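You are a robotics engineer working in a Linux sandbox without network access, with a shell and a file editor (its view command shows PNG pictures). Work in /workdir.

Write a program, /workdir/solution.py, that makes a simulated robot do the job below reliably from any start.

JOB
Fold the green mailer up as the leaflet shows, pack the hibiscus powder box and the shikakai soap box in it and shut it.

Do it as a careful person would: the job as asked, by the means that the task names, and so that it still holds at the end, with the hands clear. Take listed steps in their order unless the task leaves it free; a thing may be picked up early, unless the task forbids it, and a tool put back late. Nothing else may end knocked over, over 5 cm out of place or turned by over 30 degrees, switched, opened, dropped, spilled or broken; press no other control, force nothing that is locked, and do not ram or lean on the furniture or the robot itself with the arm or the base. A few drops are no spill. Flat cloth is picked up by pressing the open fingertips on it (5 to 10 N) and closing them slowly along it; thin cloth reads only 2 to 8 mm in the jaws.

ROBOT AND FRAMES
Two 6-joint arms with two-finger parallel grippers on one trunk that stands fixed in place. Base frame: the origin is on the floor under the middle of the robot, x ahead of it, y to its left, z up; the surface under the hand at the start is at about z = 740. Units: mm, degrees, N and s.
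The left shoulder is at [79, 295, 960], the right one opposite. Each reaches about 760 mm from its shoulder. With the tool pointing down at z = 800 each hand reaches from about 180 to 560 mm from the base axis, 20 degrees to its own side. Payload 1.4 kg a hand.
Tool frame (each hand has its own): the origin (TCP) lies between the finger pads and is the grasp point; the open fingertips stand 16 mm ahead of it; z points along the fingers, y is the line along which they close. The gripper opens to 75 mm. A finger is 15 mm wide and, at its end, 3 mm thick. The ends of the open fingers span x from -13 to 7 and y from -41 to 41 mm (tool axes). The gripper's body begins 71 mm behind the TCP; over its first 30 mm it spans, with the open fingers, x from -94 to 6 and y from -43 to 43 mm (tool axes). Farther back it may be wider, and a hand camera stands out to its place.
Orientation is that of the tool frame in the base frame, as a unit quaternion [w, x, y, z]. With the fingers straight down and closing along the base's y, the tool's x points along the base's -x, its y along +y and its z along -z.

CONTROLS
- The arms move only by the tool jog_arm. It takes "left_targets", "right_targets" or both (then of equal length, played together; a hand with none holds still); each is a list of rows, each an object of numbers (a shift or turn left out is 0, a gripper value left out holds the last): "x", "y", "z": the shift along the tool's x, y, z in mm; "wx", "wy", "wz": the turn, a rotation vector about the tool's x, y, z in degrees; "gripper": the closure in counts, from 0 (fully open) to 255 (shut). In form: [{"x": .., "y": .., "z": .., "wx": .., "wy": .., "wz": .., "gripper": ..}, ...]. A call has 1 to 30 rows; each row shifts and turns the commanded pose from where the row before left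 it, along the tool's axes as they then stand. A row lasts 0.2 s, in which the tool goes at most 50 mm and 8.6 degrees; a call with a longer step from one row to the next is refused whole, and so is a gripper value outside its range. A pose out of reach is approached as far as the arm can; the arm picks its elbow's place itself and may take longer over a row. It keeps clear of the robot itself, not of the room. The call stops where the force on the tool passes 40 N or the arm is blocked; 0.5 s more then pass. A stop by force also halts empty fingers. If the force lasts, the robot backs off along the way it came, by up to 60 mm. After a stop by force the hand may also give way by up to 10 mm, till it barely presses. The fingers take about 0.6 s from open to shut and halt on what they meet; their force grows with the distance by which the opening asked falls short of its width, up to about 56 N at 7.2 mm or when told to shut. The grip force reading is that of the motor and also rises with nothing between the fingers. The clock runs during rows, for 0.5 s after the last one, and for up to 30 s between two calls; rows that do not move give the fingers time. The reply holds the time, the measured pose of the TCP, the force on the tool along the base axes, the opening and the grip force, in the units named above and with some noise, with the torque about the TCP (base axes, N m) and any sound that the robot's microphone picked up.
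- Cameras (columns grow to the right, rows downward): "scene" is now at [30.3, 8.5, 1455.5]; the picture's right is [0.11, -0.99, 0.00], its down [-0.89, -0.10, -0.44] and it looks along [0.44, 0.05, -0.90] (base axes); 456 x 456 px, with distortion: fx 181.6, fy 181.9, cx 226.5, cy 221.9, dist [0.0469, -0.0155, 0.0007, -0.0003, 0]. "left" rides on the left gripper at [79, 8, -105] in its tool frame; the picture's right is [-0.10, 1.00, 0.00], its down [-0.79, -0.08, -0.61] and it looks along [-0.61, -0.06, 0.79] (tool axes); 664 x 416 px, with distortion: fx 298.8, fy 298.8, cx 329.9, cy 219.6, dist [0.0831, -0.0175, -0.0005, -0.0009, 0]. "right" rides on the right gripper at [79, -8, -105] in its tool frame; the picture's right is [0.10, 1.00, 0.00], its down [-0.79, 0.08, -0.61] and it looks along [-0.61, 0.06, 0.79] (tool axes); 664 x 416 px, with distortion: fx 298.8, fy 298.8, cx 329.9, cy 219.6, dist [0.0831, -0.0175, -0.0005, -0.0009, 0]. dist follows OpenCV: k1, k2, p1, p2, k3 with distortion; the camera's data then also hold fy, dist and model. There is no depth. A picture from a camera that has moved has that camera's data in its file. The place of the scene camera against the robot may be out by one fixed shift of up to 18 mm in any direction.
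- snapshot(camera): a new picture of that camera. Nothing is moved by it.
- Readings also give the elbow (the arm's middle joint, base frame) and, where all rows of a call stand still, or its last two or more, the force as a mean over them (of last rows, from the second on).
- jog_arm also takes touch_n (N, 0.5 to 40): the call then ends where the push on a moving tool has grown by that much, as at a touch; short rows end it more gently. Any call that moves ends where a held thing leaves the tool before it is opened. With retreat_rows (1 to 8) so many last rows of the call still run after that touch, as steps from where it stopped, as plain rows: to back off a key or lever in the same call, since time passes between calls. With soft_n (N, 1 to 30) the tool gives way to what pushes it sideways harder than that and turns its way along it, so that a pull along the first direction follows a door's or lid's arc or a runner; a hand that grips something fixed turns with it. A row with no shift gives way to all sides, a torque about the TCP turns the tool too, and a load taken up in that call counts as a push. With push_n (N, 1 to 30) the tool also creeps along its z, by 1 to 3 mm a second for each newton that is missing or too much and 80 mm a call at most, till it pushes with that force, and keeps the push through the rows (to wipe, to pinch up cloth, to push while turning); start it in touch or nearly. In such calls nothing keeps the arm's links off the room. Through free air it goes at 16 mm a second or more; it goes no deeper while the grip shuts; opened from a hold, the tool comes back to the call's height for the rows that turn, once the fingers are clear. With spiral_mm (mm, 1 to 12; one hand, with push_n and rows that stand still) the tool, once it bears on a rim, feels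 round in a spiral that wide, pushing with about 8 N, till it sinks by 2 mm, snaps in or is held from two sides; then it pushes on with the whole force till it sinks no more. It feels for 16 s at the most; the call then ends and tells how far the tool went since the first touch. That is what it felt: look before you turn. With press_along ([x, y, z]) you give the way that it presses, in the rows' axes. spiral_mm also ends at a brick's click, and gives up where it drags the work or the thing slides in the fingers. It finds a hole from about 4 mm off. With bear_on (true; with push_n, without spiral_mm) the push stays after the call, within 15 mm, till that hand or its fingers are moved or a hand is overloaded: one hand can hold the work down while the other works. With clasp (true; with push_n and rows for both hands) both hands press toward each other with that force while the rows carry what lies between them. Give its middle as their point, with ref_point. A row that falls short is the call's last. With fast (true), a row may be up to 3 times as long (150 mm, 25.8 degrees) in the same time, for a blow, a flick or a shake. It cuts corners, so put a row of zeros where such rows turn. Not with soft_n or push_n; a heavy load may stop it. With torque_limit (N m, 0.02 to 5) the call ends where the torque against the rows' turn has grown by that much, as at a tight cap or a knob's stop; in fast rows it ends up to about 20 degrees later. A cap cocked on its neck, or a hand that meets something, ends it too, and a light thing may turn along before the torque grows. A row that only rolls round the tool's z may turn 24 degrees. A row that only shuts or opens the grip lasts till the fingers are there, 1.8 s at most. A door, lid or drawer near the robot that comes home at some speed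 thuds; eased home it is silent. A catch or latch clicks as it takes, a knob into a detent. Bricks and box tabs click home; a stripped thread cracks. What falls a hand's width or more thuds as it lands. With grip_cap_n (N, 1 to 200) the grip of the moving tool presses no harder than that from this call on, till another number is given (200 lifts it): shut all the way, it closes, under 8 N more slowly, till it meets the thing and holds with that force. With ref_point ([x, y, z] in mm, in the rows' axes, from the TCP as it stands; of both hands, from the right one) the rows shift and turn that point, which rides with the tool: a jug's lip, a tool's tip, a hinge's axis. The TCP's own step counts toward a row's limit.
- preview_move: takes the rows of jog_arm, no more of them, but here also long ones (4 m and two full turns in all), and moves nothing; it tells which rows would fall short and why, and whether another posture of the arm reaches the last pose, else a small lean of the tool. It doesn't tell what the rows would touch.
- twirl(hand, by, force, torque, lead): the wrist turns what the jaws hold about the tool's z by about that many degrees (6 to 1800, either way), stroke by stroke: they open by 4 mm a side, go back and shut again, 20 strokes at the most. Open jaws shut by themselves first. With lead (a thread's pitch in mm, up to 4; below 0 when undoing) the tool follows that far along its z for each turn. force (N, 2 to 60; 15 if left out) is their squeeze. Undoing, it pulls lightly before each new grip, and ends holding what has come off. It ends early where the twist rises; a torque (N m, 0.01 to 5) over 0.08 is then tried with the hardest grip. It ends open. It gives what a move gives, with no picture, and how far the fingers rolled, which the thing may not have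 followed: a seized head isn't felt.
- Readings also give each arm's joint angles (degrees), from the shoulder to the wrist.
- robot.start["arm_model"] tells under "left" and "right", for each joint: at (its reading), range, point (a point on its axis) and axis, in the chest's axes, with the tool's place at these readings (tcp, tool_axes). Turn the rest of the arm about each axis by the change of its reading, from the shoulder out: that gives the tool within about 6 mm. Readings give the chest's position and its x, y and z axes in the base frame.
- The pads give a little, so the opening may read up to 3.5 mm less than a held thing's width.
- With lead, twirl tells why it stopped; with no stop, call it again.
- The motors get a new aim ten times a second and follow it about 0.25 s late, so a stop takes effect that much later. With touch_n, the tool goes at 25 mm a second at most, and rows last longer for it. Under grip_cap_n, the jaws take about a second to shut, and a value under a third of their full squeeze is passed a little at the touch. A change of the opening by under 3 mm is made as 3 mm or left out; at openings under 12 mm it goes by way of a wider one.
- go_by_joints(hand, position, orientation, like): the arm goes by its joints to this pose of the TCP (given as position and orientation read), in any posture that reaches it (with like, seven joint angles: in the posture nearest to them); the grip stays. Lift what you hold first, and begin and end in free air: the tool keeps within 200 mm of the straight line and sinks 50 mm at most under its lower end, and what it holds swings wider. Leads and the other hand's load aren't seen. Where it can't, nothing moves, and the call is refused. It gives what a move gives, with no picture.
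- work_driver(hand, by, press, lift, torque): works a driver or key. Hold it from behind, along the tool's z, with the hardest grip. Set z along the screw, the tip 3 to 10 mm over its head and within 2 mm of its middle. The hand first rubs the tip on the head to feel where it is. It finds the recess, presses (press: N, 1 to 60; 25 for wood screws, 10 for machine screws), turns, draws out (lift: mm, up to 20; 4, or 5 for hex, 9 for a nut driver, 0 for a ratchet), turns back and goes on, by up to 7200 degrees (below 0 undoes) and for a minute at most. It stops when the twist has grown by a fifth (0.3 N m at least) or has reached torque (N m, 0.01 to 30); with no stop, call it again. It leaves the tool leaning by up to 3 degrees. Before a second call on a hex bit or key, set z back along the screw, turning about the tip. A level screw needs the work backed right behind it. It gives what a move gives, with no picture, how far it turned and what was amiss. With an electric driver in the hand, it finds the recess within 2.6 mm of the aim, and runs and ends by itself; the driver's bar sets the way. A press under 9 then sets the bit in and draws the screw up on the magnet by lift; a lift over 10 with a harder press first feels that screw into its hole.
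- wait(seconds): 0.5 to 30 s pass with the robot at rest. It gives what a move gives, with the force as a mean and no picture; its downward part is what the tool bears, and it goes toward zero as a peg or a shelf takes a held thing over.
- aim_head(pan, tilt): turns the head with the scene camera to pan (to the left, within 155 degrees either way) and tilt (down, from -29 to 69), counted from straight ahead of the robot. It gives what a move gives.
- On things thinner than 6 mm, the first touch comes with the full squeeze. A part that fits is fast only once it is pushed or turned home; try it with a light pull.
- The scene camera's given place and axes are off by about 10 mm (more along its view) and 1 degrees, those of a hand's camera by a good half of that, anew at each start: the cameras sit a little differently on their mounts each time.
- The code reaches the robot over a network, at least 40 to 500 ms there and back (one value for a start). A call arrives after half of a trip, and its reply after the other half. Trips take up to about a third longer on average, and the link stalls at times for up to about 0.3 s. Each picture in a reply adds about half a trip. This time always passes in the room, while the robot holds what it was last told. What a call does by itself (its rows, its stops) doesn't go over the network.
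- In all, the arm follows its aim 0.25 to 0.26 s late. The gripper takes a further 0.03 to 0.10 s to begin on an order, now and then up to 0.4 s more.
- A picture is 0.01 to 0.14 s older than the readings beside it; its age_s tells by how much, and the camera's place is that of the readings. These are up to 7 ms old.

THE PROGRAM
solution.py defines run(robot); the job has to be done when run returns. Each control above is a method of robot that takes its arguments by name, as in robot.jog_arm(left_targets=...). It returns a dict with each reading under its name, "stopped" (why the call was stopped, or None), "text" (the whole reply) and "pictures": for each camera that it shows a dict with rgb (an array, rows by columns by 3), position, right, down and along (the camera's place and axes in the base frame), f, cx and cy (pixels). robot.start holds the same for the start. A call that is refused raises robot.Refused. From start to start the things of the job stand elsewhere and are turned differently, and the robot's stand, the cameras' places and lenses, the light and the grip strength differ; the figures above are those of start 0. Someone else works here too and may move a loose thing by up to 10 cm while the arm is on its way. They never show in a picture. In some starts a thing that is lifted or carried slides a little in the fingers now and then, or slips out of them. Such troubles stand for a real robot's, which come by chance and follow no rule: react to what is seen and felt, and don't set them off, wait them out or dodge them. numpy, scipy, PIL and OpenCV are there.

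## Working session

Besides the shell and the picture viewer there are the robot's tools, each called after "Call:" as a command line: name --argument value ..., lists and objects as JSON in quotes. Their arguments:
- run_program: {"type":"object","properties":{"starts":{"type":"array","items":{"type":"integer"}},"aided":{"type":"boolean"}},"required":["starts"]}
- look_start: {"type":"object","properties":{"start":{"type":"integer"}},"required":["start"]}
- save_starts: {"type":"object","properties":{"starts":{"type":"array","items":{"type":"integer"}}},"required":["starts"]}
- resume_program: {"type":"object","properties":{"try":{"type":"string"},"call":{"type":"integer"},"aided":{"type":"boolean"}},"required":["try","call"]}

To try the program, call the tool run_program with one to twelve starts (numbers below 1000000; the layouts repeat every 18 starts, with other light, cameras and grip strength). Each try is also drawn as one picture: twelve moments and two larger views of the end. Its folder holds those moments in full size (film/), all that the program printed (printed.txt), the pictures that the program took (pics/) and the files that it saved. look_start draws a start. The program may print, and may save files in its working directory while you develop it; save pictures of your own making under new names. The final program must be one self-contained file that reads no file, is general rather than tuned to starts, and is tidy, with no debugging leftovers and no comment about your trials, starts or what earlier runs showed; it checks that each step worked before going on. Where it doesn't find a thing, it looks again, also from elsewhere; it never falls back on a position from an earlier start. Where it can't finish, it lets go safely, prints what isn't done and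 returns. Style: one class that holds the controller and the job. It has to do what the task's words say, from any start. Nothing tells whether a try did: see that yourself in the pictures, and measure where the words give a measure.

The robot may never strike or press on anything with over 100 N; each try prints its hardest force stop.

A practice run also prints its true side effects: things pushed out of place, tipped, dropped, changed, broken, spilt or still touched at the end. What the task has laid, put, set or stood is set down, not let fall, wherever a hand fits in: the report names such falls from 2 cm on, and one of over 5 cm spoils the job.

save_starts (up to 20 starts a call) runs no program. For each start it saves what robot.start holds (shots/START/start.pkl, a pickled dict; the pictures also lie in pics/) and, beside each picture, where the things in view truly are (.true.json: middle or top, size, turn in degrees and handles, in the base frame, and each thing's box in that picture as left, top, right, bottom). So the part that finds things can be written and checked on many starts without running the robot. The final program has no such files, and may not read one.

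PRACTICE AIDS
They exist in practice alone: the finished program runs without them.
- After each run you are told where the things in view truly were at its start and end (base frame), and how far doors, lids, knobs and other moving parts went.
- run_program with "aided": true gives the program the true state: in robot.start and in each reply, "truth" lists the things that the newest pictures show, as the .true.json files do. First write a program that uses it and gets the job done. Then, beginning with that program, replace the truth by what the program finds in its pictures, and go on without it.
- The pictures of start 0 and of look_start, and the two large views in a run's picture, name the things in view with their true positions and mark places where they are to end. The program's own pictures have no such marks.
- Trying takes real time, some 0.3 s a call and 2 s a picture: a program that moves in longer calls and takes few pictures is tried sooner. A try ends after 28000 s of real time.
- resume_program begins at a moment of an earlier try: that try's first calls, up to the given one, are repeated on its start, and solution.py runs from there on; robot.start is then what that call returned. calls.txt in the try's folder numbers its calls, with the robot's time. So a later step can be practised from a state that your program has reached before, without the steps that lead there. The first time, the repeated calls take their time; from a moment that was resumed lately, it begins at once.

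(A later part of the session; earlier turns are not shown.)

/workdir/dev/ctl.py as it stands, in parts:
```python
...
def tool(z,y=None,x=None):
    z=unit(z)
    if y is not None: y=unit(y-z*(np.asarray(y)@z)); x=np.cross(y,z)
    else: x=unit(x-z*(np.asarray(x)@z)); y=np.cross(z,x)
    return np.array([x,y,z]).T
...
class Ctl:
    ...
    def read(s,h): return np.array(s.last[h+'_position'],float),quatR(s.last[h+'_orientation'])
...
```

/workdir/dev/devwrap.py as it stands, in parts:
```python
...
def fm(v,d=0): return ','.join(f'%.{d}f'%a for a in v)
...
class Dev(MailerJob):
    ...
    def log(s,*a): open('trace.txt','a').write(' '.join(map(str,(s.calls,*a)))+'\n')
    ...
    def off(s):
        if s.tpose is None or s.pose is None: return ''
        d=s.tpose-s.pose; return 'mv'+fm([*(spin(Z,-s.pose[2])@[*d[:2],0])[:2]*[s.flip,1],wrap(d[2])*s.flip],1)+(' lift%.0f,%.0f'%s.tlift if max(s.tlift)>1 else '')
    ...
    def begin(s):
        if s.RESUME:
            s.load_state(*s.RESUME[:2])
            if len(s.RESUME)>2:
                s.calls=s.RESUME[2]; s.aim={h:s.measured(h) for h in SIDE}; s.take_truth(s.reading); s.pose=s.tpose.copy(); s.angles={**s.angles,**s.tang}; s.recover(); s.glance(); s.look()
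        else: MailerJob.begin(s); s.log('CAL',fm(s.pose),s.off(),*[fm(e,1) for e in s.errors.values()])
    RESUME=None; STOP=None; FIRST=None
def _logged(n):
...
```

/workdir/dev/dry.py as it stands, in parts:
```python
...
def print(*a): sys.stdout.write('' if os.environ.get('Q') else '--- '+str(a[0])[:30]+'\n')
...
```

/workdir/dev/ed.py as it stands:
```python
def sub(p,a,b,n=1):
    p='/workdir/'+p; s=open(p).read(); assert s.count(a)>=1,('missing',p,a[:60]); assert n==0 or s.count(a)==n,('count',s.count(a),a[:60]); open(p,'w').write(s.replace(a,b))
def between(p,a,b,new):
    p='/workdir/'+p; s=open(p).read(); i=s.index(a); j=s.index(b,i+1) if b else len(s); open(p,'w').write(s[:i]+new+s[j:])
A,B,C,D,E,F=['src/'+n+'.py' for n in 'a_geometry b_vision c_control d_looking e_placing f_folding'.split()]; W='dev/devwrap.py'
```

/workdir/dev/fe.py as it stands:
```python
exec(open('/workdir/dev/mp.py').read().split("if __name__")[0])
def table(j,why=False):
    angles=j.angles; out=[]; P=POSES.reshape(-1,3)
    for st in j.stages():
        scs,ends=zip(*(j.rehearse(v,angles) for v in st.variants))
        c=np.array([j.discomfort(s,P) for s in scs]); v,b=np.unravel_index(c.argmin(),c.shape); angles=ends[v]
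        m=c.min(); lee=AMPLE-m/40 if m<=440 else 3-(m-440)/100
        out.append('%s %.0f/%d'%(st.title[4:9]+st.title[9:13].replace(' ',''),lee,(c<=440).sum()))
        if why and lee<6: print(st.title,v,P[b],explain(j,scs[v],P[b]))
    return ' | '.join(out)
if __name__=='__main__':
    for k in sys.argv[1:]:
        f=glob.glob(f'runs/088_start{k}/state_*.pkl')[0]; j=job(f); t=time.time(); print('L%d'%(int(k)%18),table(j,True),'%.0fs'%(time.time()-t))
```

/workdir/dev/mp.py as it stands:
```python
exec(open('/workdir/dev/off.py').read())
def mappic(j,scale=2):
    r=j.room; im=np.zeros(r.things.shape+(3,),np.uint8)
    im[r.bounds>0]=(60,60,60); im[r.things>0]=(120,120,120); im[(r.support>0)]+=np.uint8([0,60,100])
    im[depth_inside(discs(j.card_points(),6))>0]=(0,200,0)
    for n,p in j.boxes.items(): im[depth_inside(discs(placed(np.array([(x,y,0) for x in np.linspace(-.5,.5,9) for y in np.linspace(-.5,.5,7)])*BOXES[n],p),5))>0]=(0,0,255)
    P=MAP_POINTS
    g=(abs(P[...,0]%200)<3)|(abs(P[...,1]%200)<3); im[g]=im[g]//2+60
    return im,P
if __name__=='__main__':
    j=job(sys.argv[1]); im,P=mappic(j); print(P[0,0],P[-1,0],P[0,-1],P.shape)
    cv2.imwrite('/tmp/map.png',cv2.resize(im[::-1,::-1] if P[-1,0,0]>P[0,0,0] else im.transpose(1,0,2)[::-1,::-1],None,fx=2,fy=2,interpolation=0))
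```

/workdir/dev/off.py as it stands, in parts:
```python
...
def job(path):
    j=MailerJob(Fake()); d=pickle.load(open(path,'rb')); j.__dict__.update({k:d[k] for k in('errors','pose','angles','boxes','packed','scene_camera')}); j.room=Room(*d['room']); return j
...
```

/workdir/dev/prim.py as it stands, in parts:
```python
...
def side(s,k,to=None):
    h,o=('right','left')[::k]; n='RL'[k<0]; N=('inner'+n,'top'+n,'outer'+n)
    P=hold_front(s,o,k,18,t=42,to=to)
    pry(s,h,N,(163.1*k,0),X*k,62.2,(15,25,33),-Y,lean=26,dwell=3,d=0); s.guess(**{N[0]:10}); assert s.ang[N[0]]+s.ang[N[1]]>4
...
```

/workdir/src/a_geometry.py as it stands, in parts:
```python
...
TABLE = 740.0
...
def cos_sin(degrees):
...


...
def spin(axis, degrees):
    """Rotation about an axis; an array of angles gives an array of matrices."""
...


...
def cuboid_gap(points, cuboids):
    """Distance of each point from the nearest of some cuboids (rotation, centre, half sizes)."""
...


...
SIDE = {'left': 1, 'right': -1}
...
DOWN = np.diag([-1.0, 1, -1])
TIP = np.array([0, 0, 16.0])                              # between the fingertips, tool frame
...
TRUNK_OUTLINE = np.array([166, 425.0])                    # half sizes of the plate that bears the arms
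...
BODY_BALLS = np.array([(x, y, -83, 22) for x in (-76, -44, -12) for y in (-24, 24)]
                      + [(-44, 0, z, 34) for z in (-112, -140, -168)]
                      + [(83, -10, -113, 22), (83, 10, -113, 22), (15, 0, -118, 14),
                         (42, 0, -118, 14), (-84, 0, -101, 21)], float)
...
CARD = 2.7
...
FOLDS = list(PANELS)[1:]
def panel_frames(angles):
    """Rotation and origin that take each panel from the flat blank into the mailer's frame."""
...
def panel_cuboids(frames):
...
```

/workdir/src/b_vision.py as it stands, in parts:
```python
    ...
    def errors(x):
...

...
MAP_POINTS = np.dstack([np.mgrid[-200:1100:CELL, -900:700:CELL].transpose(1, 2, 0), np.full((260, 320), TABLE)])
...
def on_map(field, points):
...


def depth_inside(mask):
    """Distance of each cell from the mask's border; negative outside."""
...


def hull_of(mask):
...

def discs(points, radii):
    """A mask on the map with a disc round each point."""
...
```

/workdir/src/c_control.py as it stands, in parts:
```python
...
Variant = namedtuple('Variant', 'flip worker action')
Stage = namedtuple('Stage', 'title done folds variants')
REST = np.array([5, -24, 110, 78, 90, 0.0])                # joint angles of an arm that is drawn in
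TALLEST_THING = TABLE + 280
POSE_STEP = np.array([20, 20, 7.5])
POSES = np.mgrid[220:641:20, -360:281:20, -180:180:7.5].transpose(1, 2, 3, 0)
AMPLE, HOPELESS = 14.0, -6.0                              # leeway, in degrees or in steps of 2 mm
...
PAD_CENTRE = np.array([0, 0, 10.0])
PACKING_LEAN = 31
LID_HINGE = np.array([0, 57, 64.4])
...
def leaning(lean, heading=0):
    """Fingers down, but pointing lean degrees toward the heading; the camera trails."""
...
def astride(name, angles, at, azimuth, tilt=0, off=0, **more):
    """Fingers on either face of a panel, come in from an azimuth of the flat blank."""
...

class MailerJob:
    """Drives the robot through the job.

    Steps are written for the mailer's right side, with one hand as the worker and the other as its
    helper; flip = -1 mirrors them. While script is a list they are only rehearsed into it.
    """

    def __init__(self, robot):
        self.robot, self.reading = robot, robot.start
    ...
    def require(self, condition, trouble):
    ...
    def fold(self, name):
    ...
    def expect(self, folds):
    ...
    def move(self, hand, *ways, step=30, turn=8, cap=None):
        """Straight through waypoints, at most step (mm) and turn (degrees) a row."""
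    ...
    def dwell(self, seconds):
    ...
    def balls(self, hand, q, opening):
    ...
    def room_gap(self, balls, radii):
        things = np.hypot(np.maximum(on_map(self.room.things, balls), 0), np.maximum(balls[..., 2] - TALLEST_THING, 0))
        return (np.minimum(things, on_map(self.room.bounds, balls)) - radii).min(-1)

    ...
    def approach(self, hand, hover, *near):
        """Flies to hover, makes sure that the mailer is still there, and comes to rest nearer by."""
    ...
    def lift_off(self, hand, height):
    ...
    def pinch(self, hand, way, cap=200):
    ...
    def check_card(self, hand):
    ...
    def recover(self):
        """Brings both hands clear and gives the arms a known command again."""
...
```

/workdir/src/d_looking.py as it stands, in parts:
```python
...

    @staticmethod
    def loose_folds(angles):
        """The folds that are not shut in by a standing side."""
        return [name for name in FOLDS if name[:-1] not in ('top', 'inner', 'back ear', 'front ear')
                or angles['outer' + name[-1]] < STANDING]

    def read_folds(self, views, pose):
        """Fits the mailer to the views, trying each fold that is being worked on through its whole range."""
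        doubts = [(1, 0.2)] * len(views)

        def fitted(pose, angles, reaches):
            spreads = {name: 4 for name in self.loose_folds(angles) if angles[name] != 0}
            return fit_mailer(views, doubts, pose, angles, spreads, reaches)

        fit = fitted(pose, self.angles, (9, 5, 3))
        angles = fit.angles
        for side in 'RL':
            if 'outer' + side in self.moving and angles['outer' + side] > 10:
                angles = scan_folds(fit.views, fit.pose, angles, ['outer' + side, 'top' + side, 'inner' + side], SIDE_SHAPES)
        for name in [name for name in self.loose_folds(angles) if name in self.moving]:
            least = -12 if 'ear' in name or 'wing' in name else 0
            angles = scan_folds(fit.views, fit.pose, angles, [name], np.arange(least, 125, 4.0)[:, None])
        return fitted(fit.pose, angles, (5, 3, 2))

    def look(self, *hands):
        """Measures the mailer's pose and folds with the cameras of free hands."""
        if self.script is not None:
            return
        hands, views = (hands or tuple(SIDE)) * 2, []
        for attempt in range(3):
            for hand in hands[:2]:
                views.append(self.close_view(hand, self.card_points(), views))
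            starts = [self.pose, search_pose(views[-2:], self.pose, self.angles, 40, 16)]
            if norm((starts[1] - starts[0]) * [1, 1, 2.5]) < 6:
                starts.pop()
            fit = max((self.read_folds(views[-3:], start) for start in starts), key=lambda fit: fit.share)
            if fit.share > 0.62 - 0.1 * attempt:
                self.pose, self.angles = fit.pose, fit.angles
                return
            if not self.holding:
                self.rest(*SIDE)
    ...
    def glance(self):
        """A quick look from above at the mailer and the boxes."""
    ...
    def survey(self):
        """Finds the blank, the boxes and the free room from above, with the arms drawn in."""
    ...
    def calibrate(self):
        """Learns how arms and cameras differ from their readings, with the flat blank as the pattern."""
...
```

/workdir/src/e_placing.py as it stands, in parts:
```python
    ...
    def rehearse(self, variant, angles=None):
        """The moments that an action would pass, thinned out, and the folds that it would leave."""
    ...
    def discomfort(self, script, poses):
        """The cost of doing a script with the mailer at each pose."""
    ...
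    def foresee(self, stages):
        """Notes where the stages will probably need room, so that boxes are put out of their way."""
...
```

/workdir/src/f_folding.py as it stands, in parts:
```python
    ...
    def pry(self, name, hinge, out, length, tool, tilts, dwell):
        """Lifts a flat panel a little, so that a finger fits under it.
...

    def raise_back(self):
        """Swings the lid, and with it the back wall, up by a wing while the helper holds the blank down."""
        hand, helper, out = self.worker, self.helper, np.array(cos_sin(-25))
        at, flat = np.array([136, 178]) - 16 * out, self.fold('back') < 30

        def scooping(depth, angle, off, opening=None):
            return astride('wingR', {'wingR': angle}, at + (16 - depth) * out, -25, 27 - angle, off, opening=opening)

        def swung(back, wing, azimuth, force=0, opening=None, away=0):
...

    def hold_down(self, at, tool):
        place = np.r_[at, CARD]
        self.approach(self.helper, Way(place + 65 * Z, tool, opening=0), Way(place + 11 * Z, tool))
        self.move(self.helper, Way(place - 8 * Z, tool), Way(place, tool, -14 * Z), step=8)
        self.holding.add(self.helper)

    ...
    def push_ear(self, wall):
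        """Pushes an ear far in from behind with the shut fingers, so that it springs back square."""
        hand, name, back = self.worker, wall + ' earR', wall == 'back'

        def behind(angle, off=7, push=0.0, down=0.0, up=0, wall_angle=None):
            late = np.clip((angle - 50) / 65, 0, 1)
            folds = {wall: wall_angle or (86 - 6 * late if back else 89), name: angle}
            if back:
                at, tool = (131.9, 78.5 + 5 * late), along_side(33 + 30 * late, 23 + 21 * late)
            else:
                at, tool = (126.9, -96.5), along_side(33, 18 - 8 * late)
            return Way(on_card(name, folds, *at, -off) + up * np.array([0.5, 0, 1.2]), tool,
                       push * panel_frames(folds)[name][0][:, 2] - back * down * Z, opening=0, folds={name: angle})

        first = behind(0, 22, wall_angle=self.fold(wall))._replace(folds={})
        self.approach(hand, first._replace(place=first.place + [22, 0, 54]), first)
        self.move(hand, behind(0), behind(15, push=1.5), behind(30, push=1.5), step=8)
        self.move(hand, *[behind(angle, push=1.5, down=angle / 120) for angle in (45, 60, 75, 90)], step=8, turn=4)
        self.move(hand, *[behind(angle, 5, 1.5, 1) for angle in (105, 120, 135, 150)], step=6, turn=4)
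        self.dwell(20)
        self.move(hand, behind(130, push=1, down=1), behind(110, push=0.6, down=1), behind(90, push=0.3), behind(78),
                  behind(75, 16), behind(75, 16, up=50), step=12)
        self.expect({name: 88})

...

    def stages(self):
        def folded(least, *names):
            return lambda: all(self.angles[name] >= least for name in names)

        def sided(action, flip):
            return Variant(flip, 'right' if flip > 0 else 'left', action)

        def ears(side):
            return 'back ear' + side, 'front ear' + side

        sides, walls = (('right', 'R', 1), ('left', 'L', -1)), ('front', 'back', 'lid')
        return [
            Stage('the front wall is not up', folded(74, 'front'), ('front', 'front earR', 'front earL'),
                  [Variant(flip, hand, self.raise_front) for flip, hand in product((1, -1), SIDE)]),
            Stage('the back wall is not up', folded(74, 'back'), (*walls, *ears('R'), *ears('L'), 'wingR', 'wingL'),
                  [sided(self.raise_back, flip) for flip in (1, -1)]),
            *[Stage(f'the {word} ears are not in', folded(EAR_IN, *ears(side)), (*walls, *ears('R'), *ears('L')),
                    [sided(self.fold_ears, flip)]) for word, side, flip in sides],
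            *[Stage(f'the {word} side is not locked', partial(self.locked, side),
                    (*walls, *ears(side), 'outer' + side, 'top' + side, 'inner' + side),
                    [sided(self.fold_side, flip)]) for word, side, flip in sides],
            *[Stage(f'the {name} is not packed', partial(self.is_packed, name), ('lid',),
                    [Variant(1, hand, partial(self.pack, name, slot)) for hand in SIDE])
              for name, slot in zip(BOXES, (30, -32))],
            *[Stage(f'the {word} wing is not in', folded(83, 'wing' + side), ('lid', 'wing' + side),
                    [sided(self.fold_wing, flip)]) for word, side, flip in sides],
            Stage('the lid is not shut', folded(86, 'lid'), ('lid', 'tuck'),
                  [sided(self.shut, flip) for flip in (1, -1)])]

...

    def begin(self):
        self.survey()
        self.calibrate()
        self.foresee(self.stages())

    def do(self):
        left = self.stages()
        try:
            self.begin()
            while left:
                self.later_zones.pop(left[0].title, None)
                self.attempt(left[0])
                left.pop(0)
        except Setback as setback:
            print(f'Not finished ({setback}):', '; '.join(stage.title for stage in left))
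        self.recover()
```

```bash
cd /workdir && python3 - <<'E'
exec(open('dev/ed.py').read())
between(F,"    def raise_back(self):","    def hold_down(",'''    @staticmethod
    def by_wing(back, wing, azimuth, force=0, opening=None, away=0):
        """Fingers on the wing of a lid that swings up with the back wall."""
        way = astride('wingR', {'back': back, 'wingR': wing}, WING_GRIP + away * np.array(cos_sin(azimuth)), azimuth,
                      force=-force * Z, point=TIP / 2, opening=opening)
        lagging = {'back': min(back, 78 + 0.4 * back), 'wingR': wing}
        return way._replace(tool=astride('wingR', lagging, WING_GRIP, azimuth).tool)

    def lift_back(self, hold):
        """Swings the lid, and with it the back wall, upright by a wing; they spring half way back."""
        hand, swung, out = self.worker, self.by_wing, np.array(cos_sin(-25))

        def scooping(depth, angle, off, opening=None):
            return astride('wingR', {'wingR': angle}, WING_GRIP + (16 - depth) * out, -25, 27 - angle, off, opening=opening)

        if self.fold('wingR') < 5:
            self.look(hand)
            self.pry('wingR', (82, 186), X, 54, leaning(30, 90), (15, 25, 31), 5)
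            self.require(self.fold('wingR') > 5, 'the wing did not lift')
        self.hold_down((-45, 20), hold)
        self.look(hand)
        rise = self.fold('wingR')
        near = scooping(-10, rise, 6, 22)
        self.approach(hand, near._replace(place=near.place + 50 * Z), near)
        self.move(hand, scooping(9, rise, 7), step=6)
        self.move(hand, scooping(11, 27, 9), scooping(24, 27, 8), step=8)
        self.pinch(hand, scooping(24, 27, 0), cap=10)
        self.move(hand, swung(15, 27, -22), swung(30, 25, -10), swung(45, 22, 3), swung(60, 18, 15),
                  swung(75, 12, 25), swung(88, 5, 28, 1), step=14, turn=6)
        self.check_card(hand)
        self.move(self.helper, self.goal[self.helper])
        self.dwell(5)
        self.move(hand, swung(75, 5, 25), swung(60, 5, 15), swung(52, 5, 10), step=14, turn=6)
        self.move(hand, *[swung(52, 5, 10, opening=40)] * 2, swung(52, 5, 10, away=60), cap=200)
        self.lift_off(self.helper, 60)

    def crease_back(self, hold):
        """Swings the half raised back wall far over by a wing of the lid, so that it springs back to stand."""
        hand, swung = self.worker, self.by_wing
        self.hold_down((-200, 0), hold)
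        self.look(hand)
        start = partial(astride, 'wingR', {name: self.fold(name) for name in ('back', 'lid', 'wingR')}, azimuth=10, point=TIP / 2)
        self.approach(hand, start(WING_GRIP + [70, 12], opening=40), start(WING_GRIP + [40, 7]))
        self.move(hand, start(WING_GRIP), step=10)
        self.pinch(hand, start(WING_GRIP), cap=10)
        self.move(hand, swung(75, 0, 20, 1), swung(90, 0, 28, 4), swung(105, 0, 28, 4), swung(120, -5, 26, 4),
                  swung(135, -10, 24, 4), swung(145, -10, 22, 4), swung(156, -10, 22, 4), step=10, turn=6)
        self.check_card(hand)
        self.dwell(30)
        self.move(hand, swung(145, -10, 22, 3), swung(120, -5, 26, 2), swung(100, 0, 28), swung(86, 0, 28), step=14)
        self.move(hand, *[swung(84, 0, 28, opening=40)] * 2, swung(84, 0, 28, away=60), cap=200)
        self.lift_off(self.helper, 70)

''')
sub(C,"PACKING_LEAN = 31","WING_GRIP = np.array([121.5, 184.8])\nPACKING_LEAN = 31")
sub(F,"""            Stage('the back wall is not up', folded(74, 'back'), (*walls, *ears('R'), *ears('L'), 'wingR', 'wingL'),
                  [sided(self.raise_back, flip) for flip in (1, -1)]),
""","""            *[Stage(f'the back wall is not {word}', folded(least, 'back'), (*walls, *ears('R'), *ears('L'), 'wingR', 'wingL'),
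                    [sided(partial(action, hold), flip) for flip, hold in product((1, -1), holds)])
              for word, least, action, holds in (('lifted', 35, self.lift_back, LIFTING_HOLDS), ('up', 74, self.crease_back, CREASING_HOLDS))],
""")
sub(C,"class MailerJob:","""LIFTING_HOLDS = [spin(X, 20) @ leaning(20) @ spin(Z, -10)]
CREASING_HOLDS = [leaning(35)]


class MailerJob:""")
sub(F,"        self.expect({name: 88})","        self.expect({name: 88, 'back': min(self.fold('back'), 72)})")
E
cat > /tmp/a.py <<'E'
exec(open('/workdir/dev/mp.py').read().split("if __name__")[0])
P=POSES.reshape(-1,3); which=int(sys.argv[1]); rng=np.random.default_rng(1)
cands=[(20,20,-10) if which==1 else (0,35,0)]+[(a,b,c) for a in(-30,-15,0,15,30) for b in (0,15,30) for c in (-70,-35,0,35,70) if np.hypot(a,b)<43]
res={}
for k in (41,47,43,52):
  j=job(glob.glob(f'runs/088_start{k}/state_*.pkl')[0]); j.angles['front']=87
  if which==2: j.angles.update(back=52,lid=4)
  for flip in (1,-1):
    act=j.lift_back if which==1 else j.crease_back; w='right' if flip>0 else 'left'
    sc,_=j.rehearse(Variant(flip,w,partial(act,DOWN))); c=j.discomfort([m for m in sc if m.hand==w],P); Q=P[c<=440]; Q=Q[rng.permutation(len(Q))[:400]]; print(k%18,flip,(c<=440).sum(),(c<=240).sum(),end=' ;'); f=(c<=440).sum()/max(1,len(Q))
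    for cd in cands:
        sc,_=j.rehearse(Variant(flip,w,partial(act,spin(X,cd[0])@leaning(cd[1])@spin(Z,cd[2])))); c=j.discomfort(sc,Q) if len(Q) else np.array([1e4])
        res.setdefault(cd,[]).append(((c<=240).sum()*f,c.min()))
print()
sc={cd:sum(np.log(1+r[i][0]+r[i+1][0]) for i in range(0,8,2)) for cd,r in res.items()}
for cd in [cands[0]]+sorted(sc,key=lambda c:-sc[c])[:12]: print(cd,' '.join('%3.0f/%-4.0f'%r for r in res[cd]))
E
(python3 /tmp/a.py 1 > /tmp/f1 &); python3 /tmp/a.py 2; sleep 20; cat /tmp/f1
```

```text
5 1 0 0 ;5 -1 8 0 ;11 1 365 221 ;11 -1 501 273 ;7 1 113 23 ;7 -1 185 48 ;16 1 36 2 ;16 -1 52 6 ;
(0, 35, 0)   0/10000   0/10000   0/10000   0/326    0/10000   0/432    0/10000   0/1333
(30, 0, -35)   0/10000   0/10000   5/125   65/0      0/423    8/99     0/10000   4/132 
(30, 0, -70)   0/10000   0/10000   7/60    91/0      0/294    8/70     0/351    2/132 
(15, 0, -35)   0/10000   0/840    1/206   68/0      0/840    7/168    0/10000   3/198 
(15, 0, -70)   0/10000   0/10000   0/262   78/0      0/372    7/109    0/840    0/244 
(15, 0, 0)   0/10000   0/432    1/205   28/74     0/815    4/184    0/10000   2/206 
(0, 0, -70)   0/10000   0/1326   0/10000  55/0      0/507    3/220    0/10000   0/360 
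(30, 0, 0)   0/10000   0/776    3/125   28/95     0/972    2/199    0/10000   1/221 
(30, 15, -35)   0/10000   0/10000   1/190   26/86     0/10000   4/168    0/10000   0/242 
(30, 15, -70)   0/10000   0/10000   0/262   38/0      0/1301   0/272    0/10000   0/422 
(15, 15, -70)   0/10000   0/10000   0/336   34/0      0/10000   0/279    0/10000   0/411 
(-15, 0, -70)   0/10000   0/10000   0/10000  30/105    0/10000   0/279    0/10000   0/438 
(0, 15, -70)   0/10000   0/10000   0/10000  26/74     0/10000   0/337    0/10000   0/438 
5 1 52 13 ;5 -1 3 0 ;11 1 49 16 ;11 -1 22 0 ;7 1 83 35 ;7 -1 47 18 ;16 1 34 4 ;16 -1 33 14 ;
(20, 20, -10)   9/43     0/297   10/60     0/343   23/44    13/34     3/112    8/97  
(15, 30, 0)   9/43     0/297   10/60     0/343   23/9     15/34     3/112   10/97  
(20, 20, -10)   9/43     0/297   10/60     0/343   23/44    13/34     3/112    8/97  
(15, 30, -35)   9/43     0/297   10/60     0/343   23/9      9/34     3/112    5/144 
(30, 0, 0)   9/43     0/358   10/60     0/343   23/9      9/40     3/112    4/169 
(30, 30, -35)   9/43     0/320   10/60     0/343   23/9      7/34     3/112    4/144 
(30, 15, 0)   9/43     0/358   10/60     0/343   23/9      7/40     3/112    3/144 
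(15, 30, -70)   9/43     0/358   10/60     0/343   23/9      6/40     3/112    2/144 
(30, 15, -35)   9/43     0/358   10/60     0/343   23/9      6/40     3/112    2/144 
(30, 30, 0)   9/43     0/358   10/60     0/343   23/9      3/40     3/112    1/190 
(30, 30, -70)   9/43     0/358   10/60     0/343   22/9      4/40     3/112    0/300 
(30, 15, -70)   9/43     0/411   10/60     0/343   20/9      1/40     3/112    0/300 
(30, 0, -35)   9/43     0/358    6/60     0/343   22/9      4/40     3/112    0/300 
```

```bash
cd /workdir && grep -n "^def hull_of" -B1 -A8 src/*.py && grep -n "^def depth_inside" -A6 src/*.py && grep -n "^Room\|^MAP_" src/*.py && cat > /tmp/a.py <<'E'
exec(open('/workdir/dev/mp.py').read().split("if __name__")[0])
for f in sorted(glob.glob('runs/088_*/state_*.pkl'))+['runs/087_start23/state_40.pkl']+glob.glob('runs/08[4-7]_start19/state_4*.pkl')[:1]+glob.glob('runs/08[4-7]_start24/state_4*.pkl')[:1]:
    j=job(f); P=MAP_POINTS[j.room.support>0][:,:2]; out=[]
    corners=TRUNK_OUTLINE*np.array(list(product((1,-1),repeat=2)))
    for a in range(-180,180,2):
        n=np.array(cos_sin(a)); d=P@n; e=P[d>d.max()-12]@[-n[1],n[0]]
        if np.ptp(e)>300 and (corners@n).max()<d.max(): out.append('%d:%.0f(%.0f)'%(a,d.max(),np.ptp(e)))
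    print(f[5:16],*out)
E
python3 /tmp/a.py
```

```text
src/b_vision.py-351-
src/b_vision.py:352:def hull_of(mask):
src/b_vision.py-353-    corners = cv2.convexHull(np.int32(np.argwhere(mask)[:, ::-1]))
src/b_vision.py-354-    return cv2.fillConvexPoly(np.zeros(mask.shape, np.uint8), corners, 1) > 0
src/b_vision.py-355-
src/b_vision.py-356-
src/b_vision.py-357-def discs(points, radii):
src/b_vision.py-358-    """A mask on the map with a disc round each point."""
src/b_vision.py-359-    mask = np.zeros(MAP_POINTS.shape[:2], np.uint8)
src/b_vision.py-360-    for cell, radius in zip((points[:, :2] - MAP_CORNER) / CELL, np.broadcast_to(radii, len(points))):
src/b_vision.py:347:def depth_inside(mask):
src/b_vision.py-348-    """Distance of each cell from the mask's border; negative outside."""
src/b_vision.py-349-    return CELL * (distance_transform_edt(mask) - distance_transform_edt(~mask))
src/b_vision.py-350-
src/b_vision.py-351-
src/b_vision.py-352-def hull_of(mask):
src/b_vision.py-353-    corners = cv2.convexHull(np.int32(np.argwhere(mask)[:, ::-1]))
src/b_vision.py:337:MAP_POINTS = np.dstack([np.mgrid[-200:1100:CELL, -900:700:CELL].transpose(1, 2, 0), np.full((260, 320), TABLE)])
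src/b_vision.py:339:Room = namedtuple('Room', 'things bounds support')
088_start39 -68:652(599) -66:664(629) -64:687(306) 42:708(319) 44:680(647) 46:667(481)
088_start40 -64:686(557) -62:697(720) -60:721(300) 44:679(612) 46:660(583)
088_start41 -60:687(641) -58:698(653) 44:532(576) 46:517(534)
088_start43 -62:678(658) -60:691(652) 44:653(605) 46:636(598)
088_start44 -66:657(389) -64:661(602) -62:680(374) 42:656(552) 44:638(591)
088_start47 -94:454(326) -92:466(335) -90:480(325) -70:643(425) -68:657(583) -66:686(360) 46:722(545) 48:705(520)
088_start48 -58:704(377) -56:704(796) -54:728(369) 44:638(530) 46:618(605) 48:608(379)
088_start51 -64:630(329) -62:633(799) -60:658(396) 44:653(446) 46:631(626) 48:620(432)
088_start52 -62:689(680) -60:703(600) 44:629(562) 46:611(612)
087_start23 -48:827(432) -46:824(757) -44:839(301) 44:536(523) 46:518(566) 48:510(304)
086_start19 -102:489(481) -100:510(721) -98:546(324) -2:1025(425) 0:1010(1145) 2:1025(350) 88:502(565) 90:475(690) 92:464(310)
087_start24 -100:468(416) -98:483(656) -96:514(357) -2:933(565) 0:920(1015) 2:932(400) 88:451(355)
```

```bash
cd /workdir && cat > /tmp/a.py <<'E'
exec(open('/workdir/dev/mp.py').read().split("if __name__")[0])
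P=POSES.reshape(-1,3)
def room_gap(self, balls, radii):
    things = np.hypot(np.maximum(on_map(self.room.things, balls), 0), np.maximum(balls[..., 2] - TALLEST_THING, 0))
    return (np.minimum(things, on_map(self.room.bounds, balls)-np.interp(balls[...,2],[800,880],[0,18])) - radii).min(-1)
MailerJob.room_gap=room_gap
def extend(j):
    Q=MAP_POINTS[j.room.support>0][:,:2]; n=np.array(cos_sin(46)); D=(Q@n).max(); p=np.array([200,(D-200*n[0])/n[1],0])
    b=hull_of((j.room.bounds>0)|(discs(p[None],5)>0)); t=(j.room.things>0)|(b&(j.room.bounds<=0))
    j.room=j.room._replace(bounds=depth_inside(b),things=depth_inside(cv2.morphologyEx(np.uint8(t),cv2.MORPH_CLOSE,np.ones((3,3)))>0))
def st(c): m=c.min(); return '%.0f/%d/%d'%(AMPLE-m/40 if m<=440 else 3-(m-440)/100,(c<=440).sum(),(c<=240).sum())
def whole(self,h1,h2):
    hand, swung, out = self.worker, self.by_wing, np.array(cos_sin(-25))
    def scooping(depth, angle, off, opening=None):
        return astride('wingR', {'wingR': angle}, WING_GRIP + (16 - depth) * out, -25, 27 - angle, off, opening=opening)
    self.hold_down((-45, 20), h1); rise=12
    near = scooping(-10, rise, 6, 22)
    self.approach(hand, near._replace(place=near.place + 50 * Z), near)
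    self.move(hand, scooping(9, rise, 7),scooping(11, 27, 9), scooping(24, 27, 8), step=8)
    self.pinch(hand, scooping(24, 27, 0), cap=10)
    self.move(hand, swung(15, 27, -22), swung(30, 25, -10), swung(45, 22, 3), swung(60, 18, 15),swung(75, 12, 25), swung(90, 5, 28, 1), swung(92, 5, 28, 5))
    self.lift_off(self.helper, 30); self.hold_down((-200, 0), h2)
    self.move(hand, swung(105, 0, 28, 4), swung(120, -5, 26, 4), swung(135, -10, 24, 4), swung(145, -10, 22, 4),swung(156, -10, 22, 4))
    self.move(hand, swung(145, -10, 22, 3), swung(120, -5, 26, 2), swung(100, 0, 28), swung(86, 0, 28), step=14)
    self.move(hand, *[swung(84, 0, 28, opening=40)] * 2, swung(84, 0, 28, away=60), cap=200)
    self.lift_off(self.helper, 70)
T=lambda a,b,c: spin(X,a)@leaning(b)@spin(Z,c)
if __name__=='__main__':
  for k in (41,47,52):
   for ext in (0,1):
    j=job(glob.glob(f'runs/088_start{k}/state_*.pkl')[0]); j.angles['front']=87
    if ext: extend(j)
    for flip in (1,-1):
        w='right' if flip>0 else 'left'; out=[]
        sc,_=j.rehearse(Variant(flip,w,partial(whole,j,T(20,20,-10),T(0,35,0)))); c=j.discomfort([m for m in sc if m.hand==w],P); out.append('worker '+st(c)); Q=P[c<900]
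        for h2 in ((0,35,0),(30,0,-35),(30,0,-70),(15,0,0),(30,0,0)):
            sc,_=j.rehearse(Variant(flip,w,partial(whole,j,T(20,20,-10),T(*h2)))); out.append(st(j.discomfort(sc,Q)) if len(Q) else '-')
        print(k%18,ext,flip,*out,sep='  ')
E
cp /tmp/a.py dev/rb.py; python3 /tmp/a.py
```

```text
5  0  1  worker 2/0/0  -93/0/0  -93/0/0  -93/0/0  -93/0/0  -93/0/0
5  0  -1  worker 9/8/2  -1/0/0  -5/0/0  -93/0/0  -1/0/0  -3/0/0
5  1  1  worker 2/0/0  -93/0/0  -93/0/0  -93/0/0  -93/0/0  -93/0/0
5  1  -1  worker 9/12/2  -1/0/0  -5/0/0  -93/0/0  -1/0/0  -3/0/0
11  0  1  worker 14/526/334  -1/0/0  -1/0/0  -1/0/0  -1/0/0  -1/0/0
11  0  -1  worker 14/831/554  6/4/0  4/4/0  4/2/0  6/10/0  6/7/0
11  1  1  worker 14/539/341  -1/0/0  -1/0/0  -1/0/0  -1/0/0  -1/0/0
11  1  -1  worker 14/844/564  6/4/0  4/4/0  4/2/0  6/10/0  6/7/0
16  0  1  worker 10/38/1  -93/0/0  -93/0/0  -3/0/0  -93/0/0  -93/0/0
16  0  -1  worker 14/60/20  7/11/0  1/0/0  0/0/0  7/6/0  4/1/0
16  1  1  worker 10/58/7  -93/0/0  -3/0/0  -3/0/0  -3/0/0  -3/0/0
16  1  -1  worker 14/65/20  7/11/0  1/0/0  0/0/0  7/6/0  4/1/0
```

```bash
cd /workdir && cat > /tmp/a.py <<'E'
exec(open('/workdir/dev/rb.py').read().split("if __name__")[0])
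part=int(sys.argv[1]); rng=np.random.default_rng(part)
def half(self,at,h):
    hand,swung=self.worker,self.by_wing
    if part==1:
        self.hold_down(at,h); self.move(hand,swung(15, 27, -22),swung(45, 22, 3),swung(75, 12, 25),swung(92, 5, 28, 5)); self.lift_off(self.helper,30)
    else:
        self.move(hand,swung(92, 5, 28, 5)); self.hold_down(at,h); self.move(hand,swung(120, -5, 26, 4),swung(156, -10, 22, 4)); self.move(self.helper,self.goal[self.helper]._replace(place=self.goal[self.helper].place+[16,0,0]));self.move(hand,swung(84, 0, 28, away=60)); self.lift_off(self.helper,70)
sets=[]
for k in (41,47,52):
    j=job(glob.glob(f'runs/088_start{k}/state_*.pkl')[0]); j.angles['front']=87
    for flip in (1,-1):
        w='right' if flip>0 else 'left'
        sc,_=j.rehearse(Variant(flip,w,partial(whole,j,T(20,20,-10),T(0,35,0)))); c=j.discomfort([m for m in sc if m.hand==w],P); i=np.nonzero(c<=440)[0]; i=i[np.argsort(c[i]+rng.uniform(0,100,len(i)))][:150]
        if len(i): sets.append((k%18,flip,w,j,P[i],c[i]))
print([(s[0],s[1],len(s[4])) for s in sets]); res=[]
for n in range(350):
    if n==0: at,h=((-45,20),(20,20,-10)) if part==1 else ((-200,0),(0,35,0))
    else:
        at=(rng.choice([-65,-45,-20]),rng.choice([5,20])) if part==1 else (rng.choice([-205,-190,-175]),rng.choice([-30,0,30]))
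        h=(rng.integers(-4,5)*10,rng.integers(-1,5)*10,rng.integers(-6,7)*15)
        if np.hypot(*h[:2])>45: continue
    r=[]
    for L,flip,w,j,Q,c0 in sets:
        c=np.maximum(c0,j.discomfort(j.rehearse(Variant(flip,w,partial(half,j,at,T(*h))))[0],Q)); r.append(((c<=440).sum(),c.min()))
    res.append((tuple(map(int,at)),tuple(map(int,h)),r))
show=lambda x: print(x[0],x[1],' '.join('%3d/%-5.0f'%a for a in x[2]))
show(res[0])
for i in range(len(sets)):
    print('best for',sets[i][:2]); [show(x) for x in sorted(res,key=lambda x:-x[2][i][0]+x[2][i][1]/100)[:3]]
E
(python3 /tmp/a.py 1 > /tmp/f1 &); python3 /tmp/a.py 2; sleep 15; cat /tmp/f1
```

```text
Traceback (most recent call last):
Traceback (most recent call last):
  File "/tmp/a.py", line 1, in <module>
    exec(open('/workdir/dev/rb.py').read().split("if __name__")[0])
    ~~~~^^^^^^^^^^^^^^^^^^^^^^^^^^^^^^^^^^^^^^^^^^^^^^^^^^^^^^^^^^^
  File "<string>", line 1
    exec(open('/workdir/dev/mp.py').read().split("
                                                 ^
SyntaxError: unterminated string literal (detected at line 1)
  File "/tmp/a.py", line 1, in <module>
    exec(open('/workdir/dev/rb.py').read().split("if __name__")[0])
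    ~~~~^^^^^^^^^^^^^^^^^^^^^^^^^^^^^^^^^^^^^^^^^^^^^^^^^^^^^^^^^^^
  File "<string>", line 1
    exec(open('/workdir/dev/mp.py').read().split("
                                                 ^
SyntaxError: unterminated string literal (detected at line 1)
```

```bash
cd /workdir && sed -i "s/^if __name__=='__main__':/if sys.argv[0].endswith('mp.py'):/" dev/mp.py && sed -i "s/^if __name__=='__main__':/if sys.argv[0].endswith('fe.py'):/" dev/fe.py && sed -i "s/^if __name__=='__main__':/if sys.argv[0].endswith('rb.py'):/" dev/rb.py && sed -i 's/\.split("if __name__")\[0\]//' dev/rb.py dev/fe.py /tmp/a.py; (python3 /tmp/a.py 1 > /tmp/f1 &); python3 /tmp/a.py 2; sleep 15; cat /tmp/f1
```

```text
[(5, -1, 8), (11, 1, 150), (11, -1, 150), (16, 1, 38), (16, -1, 60)]
(-200, 0) (0, 35, 0)   0/840     1/376    14/0       0/10000  21/0    
best for (5, -1)
(-175, 0) (-40, -10, -30)   7/195     0/10000   2/190     0/10000  29/0    
(-190, 0) (-30, -10, -60)   7/195     0/10000  13/0       0/10000  40/0    
(-190, -30) (-30, -10, -60)   8/328     0/10000   6/328     0/10000  31/279  
best for (11, 1)
(-190, 0) (40, -10, -75)   0/10000  41/0      97/0       4/360    16/233  
(-205, 30) (40, -10, -90)   0/1314   32/0      93/0       2/397    24/36   
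(-190, -30) (40, 0, -90)   0/10000  25/0      79/0       0/790    11/233  
best for (11, -1)
(-190, 0) (40, -10, -75)   0/10000  41/0      97/0       4/360    16/233  
(-205, 30) (40, -10, -90)   0/1314   32/0      93/0       2/397    24/36   
(-175, -30) (20, -10, -30)   0/10000  18/0      89/0       0/1222   17/220  
best for (16, 1)
(-190, 0) (40, -10, -75)   0/10000  41/0      97/0       4/360    16/233  
(-175, 0) (10, -10, -90)   0/1005    0/736     1/438     4/385     2/385  
(-175, 30) (30, 0, -75)   0/772    25/32     84/0       3/360    25/200  
best for (16, -1)
(-190, 0) (-30, -10, -60)   7/195     0/10000  13/0       0/10000  40/0    
(-190, 30) (-30, -10, 0)   6/195     0/10000   8/223     0/10000  38/32   
(-175, 30) (20, 0, 30)   2/399     7/326    18/219     0/10000  39/207  
[(5, -1, 8), (11, 1, 150), (11, -1, 150), (16, 1, 38), (16, -1, 60)]
(-45, 20) (20, 20, -10)   1/400     0/762     5/373     0/590    16/282  
best for (5, -1)
(-65, 5) (-30, 30, 15)   8/195     0/10000  26/0       3/297    45/92   
(-20, 5) (-20, 0, -75)   8/195     0/10000  22/0       2/300    46/0    
(-20, 5) (-30, 20, 0)   8/195     0/10000  22/0       2/297    45/72   
best for (11, 1)
(-45, 20) (40, -10, -30)   2/432   144/0     147/0      38/156    38/36   
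(-45, 5) (30, -10, -30)   2/432   138/0     142/0      38/156    38/42   
(-45, 5) (40, 0, -60)   0/10000 130/0     135/0      38/156    24/96   
best for (11, -1)
(-45, 20) (40, -10, -30)   2/432   144/0     147/0      38/156    38/36   
(-45, 5) (30, -10, -30)   2/432   138/0     142/0      38/156    38/42   
(-45, 5) (40, 0, -60)   0/10000 130/0     135/0      38/156    24/96   
best for (16, 1)
(-65, 20) (40, 10, -15)   1/432   108/0      96/0      38/156    39/36   
(-45, 20) (30, 0, 0)   5/294    92/0      87/0      38/156    51/0    
(-20, 20) (30, 0, 0)   5/294    96/0      90/0      38/156    51/0    
best for (16, -1)
(-65, 5) (20, -10, 15)   8/270    53/0      67/0      32/156    54/0    
(-45, 20) (20, 0, 30)   8/195    24/25     41/0      16/156    52/0    
(-65, 5) (20, 0, 30)   8/294    22/0      38/0      13/156    52/0    
```

```bash
cd /workdir && python3 - <<'E'
s=open('/tmp/a.py').read()
s=s.replace("for n in range(350):","""def body_gap(at,tool):
    b=np.r_[BODY_BALLS]; c=(b[:,:3]-TIP)@tool.T+np.r_[at,CARD]; g=(c[:,2]-b[:,3]).min()
    for back in ((0,45,70,92) if part==1 else (92,110,125,140,156)):
        fr=panel_frames({**{n:0. for n in FOLDS},'front':87,'back':back,'lid':8*(part==1)}); g=min(g,(cuboid_gap(c,panel_cuboids(fr))-b[:,3]).min())
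    return g
for n in range(900):""").replace("        if np.hypot(*h[:2])>45: continue","        if np.hypot(*h[:2])>42 or body_gap(at,T(*h))<(4 if part==1 else 12): continue").replace("rng.choice([5,20])","rng.choice([5,20,30])")
s=s.replace("show=lambda x: print(x[0],x[1],","show=lambda x: print(x[0],x[1],round(body_gap(x[0],T(*x[1]))),")
s+="""
print('greedy'); have=np.zeros(len(sets))
for _ in range(3):
    f=lambda x: np.maximum(have,[a[0]/len(s[4])*(1.5-a[1]/440) if a[0] else 0 for a,s in zip(x[2],sets)])
    x=max(res,key=lambda x:np.sqrt(f(x))@[2,1,1,.5,1.5]); have=f(x); show(x)
"""
open('/tmp/a.py','w').write(s)
E
(python3 /tmp/a.py 1 > /tmp/f1 &); python3 /tmp/a.py 2 | grep -A4 "^(-200, 0) (0, 35\|greedy\|5, -1)$"; sleep 15; cat /tmp/f1 | grep -A4 "^(-45, 20) (20, 20, -10\|greedy\|5, -1)$"
```

```text
(-200, 0) (0, 35, 0) 37   0/840     1/376    14/0       0/10000  21/0    
best for (5, -1)
(-175, 30) (-20, 10, -90) 17   1/295     0/10000  19/0       0/10000  14/130  
(-205, 0) (-20, 0, -75) 15   1/328     0/10000  26/0       0/10000  22/0    
(-205, 30) (10, 0, -90) 23   2/432     1/438    48/0       0/10000  19/36   
best for (11, 1)
--
(-200, 0) (0, 35, 0) 37   0/840     1/376    14/0       0/10000  21/0    
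(-205, -30) (-20, 30, -90) 24   0/10000   0/10000  12/0       0/10000   0/590  
(-205, -30) (20, 30, 15) 29   0/10000   0/10000   3/173     0/10000   3/233  
best for (16, -1)
(-190, 30) (10, 30, -15) 13   0/590     2/44     25/0       0/10000  27/0    
--
greedy
(-205, 30) (10, 0, -90) 23   2/432     1/438    48/0       0/10000  19/36   
(-205, 30) (40, 0, -90) 24   0/10000  24/0      75/0       0/10000  13/51   
(-190, 30) (10, 30, -15) 13   0/590     2/44     25/0       0/10000  27/0    
(-45, 20) (20, 20, -10) 5   1/400     0/762     5/373     0/590    16/282  
best for (5, -1)
(-20, 20) (20, 10, 0) 10   6/246     3/373    23/95      4/297    39/0    
(-45, 20) (20, 0, 0) 10   6/351     0/462    15/169     2/356    33/44   
(-20, 5) (20, 0, -15) 5   4/294     6/316    27/186     8/284    35/231  
best for (11, 1)
--
greedy
(-20, 20) (20, 10, 0) 10   6/246     3/373    23/95      4/297    39/0    
(-20, 5) (20, 0, -15) 5   4/294     6/316    27/186     8/284    35/231  
(-45, 20) (20, 20, -10) 5   1/400     0/762     5/373     0/590    16/282  
```

```bash
cd /workdir && python3 - <<'E'
exec(open('dev/ed.py').read())
between(F,"    @staticmethod\n    def by_wing","    def hold_down(",'''    def lift_wing(self):
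        self.look(self.worker)
        self.pry('wingR', (82, 186), X, 54, leaning(30, 90), (15, 25, 31), 5)

    def raise_back(self, second_hold):
        """Swings the lid, and with it the back wall, up by a wing while the helper holds the blank down."""
        hand, helper, out = self.worker, self.helper, np.array(cos_sin(-25))
        at, flat = np.array([136, 178]) - 16 * out, self.fold('back') < 30

        def scooping(depth, angle, off, opening=None):
            return astride('wingR', {'wingR': angle}, at + (16 - depth) * out, -25, 27 - angle, off, opening=opening)

        def swung(back, wing, azimuth, force=0, opening=None, away=0):
            way = astride('wingR', {'back': back, 'wingR': wing}, at + away * np.array(cos_sin(azimuth)), azimuth,
                          force=-force * Z, point=TIP / 2, opening=opening)
            return way._replace(tool=astride('wingR', {'back': min(back, 78 + 0.4 * back), 'wingR': wing}, at, azimuth).tool)

        if flat:
            self.hold_down((-20, 20), spin(X, 20) @ leaning(10))
            self.look(hand)
            rise = max(self.fold('wingR'), 6)
            near = scooping(-10, rise, 6, 22)
            self.approach(hand, near._replace(place=near.place + 50 * Z), near)
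            self.move(hand, scooping(9, rise, 7), step=6)
            self.move(hand, scooping(11, 27, 9), scooping(24, 27, 8), step=8)
            self.pinch(hand, scooping(24, 27, 0), cap=10)
            self.move(hand, swung(15, 27, -22), swung(30, 25, -10), swung(45, 22, 3), swung(60, 18, 15),
                      swung(75, 12, 25), swung(90, 5, 28, 1), swung(92, 5, 28, 5), step=14, turn=6)
            self.check_card(hand)
            self.lift_off(helper, 30)
            self.hold_down((-200, 20), second_hold)
        else:
            self.hold_down((-200, 20), second_hold)
            folds = self.fold('back'), self.fold('wingR'), 28
            self.approach(hand, swung(*folds, opening=40, away=70), swung(*folds, away=45))
            self.move(hand, swung(*folds), step=10)
            self.pinch(hand, swung(*folds), cap=10)
        self.move(hand, swung(105, 0, 28, 4), swung(120, -5, 26, 4), swung(135, -10, 24, 4), swung(145, -10, 22, 4),
                  swung(156, -10, 22, 4), step=10, turn=6)
        self.check_card(hand)
        self.dwell(30)
        self.move(hand, swung(145, -10, 22, 3), swung(120, -5, 26, 2), swung(100, 0, 28), swung(86, 0, 28), step=14)
        self.move(hand, *[swung(84, 0, 28, opening=40)] * 2, swung(84, 0, 28, away=60), cap=200)
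        self.lift_off(helper, 70)

    def swings(self, flip):
        """The variants of raising the back wall by the wing of one side."""
        holds = leaning(35), spin(X, 10) @ DOWN @ spin(Z, -90), spin(X, 40) @ DOWN @ spin(Z, -90)
        return [sided(partial(self.raise_back, hold), flip) for hold in holds]

    def swing_cost(self, flip):
        scripts = (self.rehearse(variant, {**self.angles, 'front': 87})[0] for variant in self.swings(flip))
        return min(self.discomfort(script, POSES).min() for script in scripts)

''')
between(F,"            *[Stage(f'the back wall is not {word}'","            *[Stage(f'the {word} ears","""            Stage('the lid is not lifted', folded(6, wing), (wing,),
                  [Variant(swing_flip, hand, self.lift_wing) for hand in SIDE]),
            Stage('the back wall is not up', folded(74, 'back'), (*walls, *ears('R'), *ears('L'), 'wingR', 'wingL'),
                  self.swings(swing_flip)),
""")
sub(F,"""        def sided(action, flip):
            return Variant(flip, 'right' if flip > 0 else 'left', action)

""","")
sub(F,"    def stages(self):\n","    def stages(self, swing_flip):\n")
sub(F,"('front', 'back', 'lid')\n        return [","('front', 'back', 'lid')\n        wing = 'wingR' if swing_flip > 0 else 'wingL'\n        return [")
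between(F,"    def begin(self):","            while left:",'''    def begin(self):
        """Gets to know the place, and gives the stages as they suit it."""
        self.survey()
        self.calibrate()
        stages = self.stages(min((1, -1), key=self.swing_cost))
        self.foresee(stages)
        return stages

    def do(self):
        left = self.stages(1)
        try:
            left = self.begin()
''')
between(C,"LIFTING_HOLDS =","class MailerJob:",'''def sided(action, flip):
    """An action on one side of the mailer, done by the hand of that side."""
    return Variant(flip, 'right' if flip > 0 else 'left', action)


''')
sub(C,"WING_GRIP = np.array([121.5, 184.8])\n","")
sub(C,"""        return (np.minimum(things, on_map(self.room.bounds, balls)) - radii).min(-1)""","""        walls = on_map(self.room.bounds, balls) - np.interp(balls[..., 2] - TABLE, [60, 140], [0, WALL_FITTINGS])
        return (np.minimum(things, walls) - radii).min(-1)""")
sub(C,"TALLEST_THING = TABLE + 280\n","TALLEST_THING = TABLE + 280\nWALL_FITTINGS = 18                                        # frames and sills may stand out of a wall so far\n")
sub(W,"""s.recover(); s.glance(); s.look()
        else: MailerJob.begin(s); s.log('CAL',fm(s.pose),s.off(),*[fm(e,1) for e in s.errors.values()])""","""s.recover(); s.glance(); s.look()
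            return s.stages(min((1,-1),key=s.swing_cost) if s.angles['back']<30 else 1)
        st=MailerJob.begin(s); s.log('CAL',fm(s.pose),s.off(),*[fm(e,1) for e in s.errors.values()]); return st""")
sub('dev/fe.py',"for st in j.stages():","for st in j.stages(min((1,-1),key=j.swing_cost)):")
E
(python3 dev/fe.py 41 43 48 > /tmp/f1 &) ; python3 dev/fe.py 52 47 44; sleep 8; cat /tmp/f1
```

```text
the right side is not locked 0 [ 220. -360. -180.] {'joint4': (-84, 80, 'l', [-42, -57, 114]), 'cmd': (-26, 22, 'r', [232, -5, 51]), 'cardlee': (-2, 38, 'r', [176, 3, 74]), 'room': (-164, 5, 'r', [190, 125, 135]), 'trunk': (-42, 16, 'r', [163, 0, 3]), 'joint1': (-31, 22, 'r', [232, -5, 51]), 'arms': (-16, 14, 'r', [163, 0, 53]), 'joint3': (-9, 16, 'r', [163, 0, 3]), 'support': (-165, 24, 'r', [203, -5, 1]), 'joint2': (-14, 17, 'r', [168, 0, 3]), 'table': (-3, 24, 'r', [203, -5, 1])}
L16 frontwal 14/71 | lid isno 14/2366 | back wall 11/37 | rightear 14/86 | left ears 14/185 | rightsid -93/0 | left side 9/86 | hibiscus 14/8645 | shikakai 14/8908 | rightwin 14/227 | left wing 14/425 | lid isno 14/336 28s
the left side is not locked 0 [ 400.  -180.   -97.5] {'card': (6, 9, 'l', [-168, 0, 3]), 'joint4': (6, 21, 'l', [-92, -5, 112])}
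L11 frontwal 14/143 | lid isno 14/2249 | back wall 11/127 | rightear 14/243 | left ears 14/481 | rightsid 12/17 | left side 5/12 | hibiscus 14/7944 | shikakai 14/8137 | rightwin 14/212 | left wing 14/447 | lid isno 14/162 27s
the right side is not locked 0 [440. 120. -90.] {'room': (15, 5, 'r', [190, 125, 135]), 'card': (18, 19, 'r', [168, 0, 3])}
L8 frontwal 14/108 | lid isno 14/2524 | back wall 12/82 | rightear 14/156 | left ears 14/261 | rightsid 1/0 | left side 9/88 | hibiscus 14/9059 | shikakai 14/9356 | rightwin 14/320 | left wing 14/467 | lid isno 14/352 29s
the back wall is not up 0 [ 300. -140. -105.] {'room': (11, 5, 'l', [-143, 174, 18]), 'card': (13, 16, 'r', [20, 20, 33]), 'cardlee': (2, 25, 'l', [-121, -58, 60]), 'trunk': (16, 25, 'l', [-121, -58, 60])}
the right side is not locked 0 [400.   80.  -97.5] {'room': (-7, 5, 'r', [190, 125, 135]), 'cardlee': (0, 0, 'l', [-42, -58, 110]), 'card': (23, 18, 'r', [168, 0, 3]), 'joint4': (0, 24, 'r', [203, -5, 1]), 'cmd': (5, 24, 'r', [203, -5, 1])}
L5 frontwal 14/52 | lid isno 14/2028 | back wall 3/0 | rightear 14/43 | left ears 14/58 | rightsid -6/0 | left side 9/29 | hibiscus 14/7562 | shikakai 14/7867 | rightwin 14/132 | left wing 14/199 | lid isno 14/186 26s
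the right side is not locked 0 [440.  100.  -97.5] {'room': (18, 5, 'r', [190, 125, 135]), 'card': (23, 79, 'l', [-42, -57, 36])}
L7 frontwal 14/140 | lid isno 14/2610 | back wall 13/149 | rightear 14/205 | left ears 14/285 | rightsid 4/2 | left side 10/102 | hibiscus 14/9092 | shikakai 14/9332 | rightwin 14/360 | left wing 14/491 | lid isno 14/364 28s
the right side is not locked 0 [420.  100.  -97.5] {'room': (18, 5, 'r', [190, 125, 135]), 'joint4': (1, 24, 'r', [203, -5, 1]), 'cmd': (7, 24, 'r', [203, -5, 1])}
L12 frontwal 14/138 | lid isno 14/2791 | back wall 14/102 | rightear 14/188 | left ears 14/259 | rightsid 1/0 | left side 10/111 | hibiscus 14/9302 | shikakai 14/9577 | rightwin 14/282 | left wing 14/476 | lid isno 14/361 29s
```

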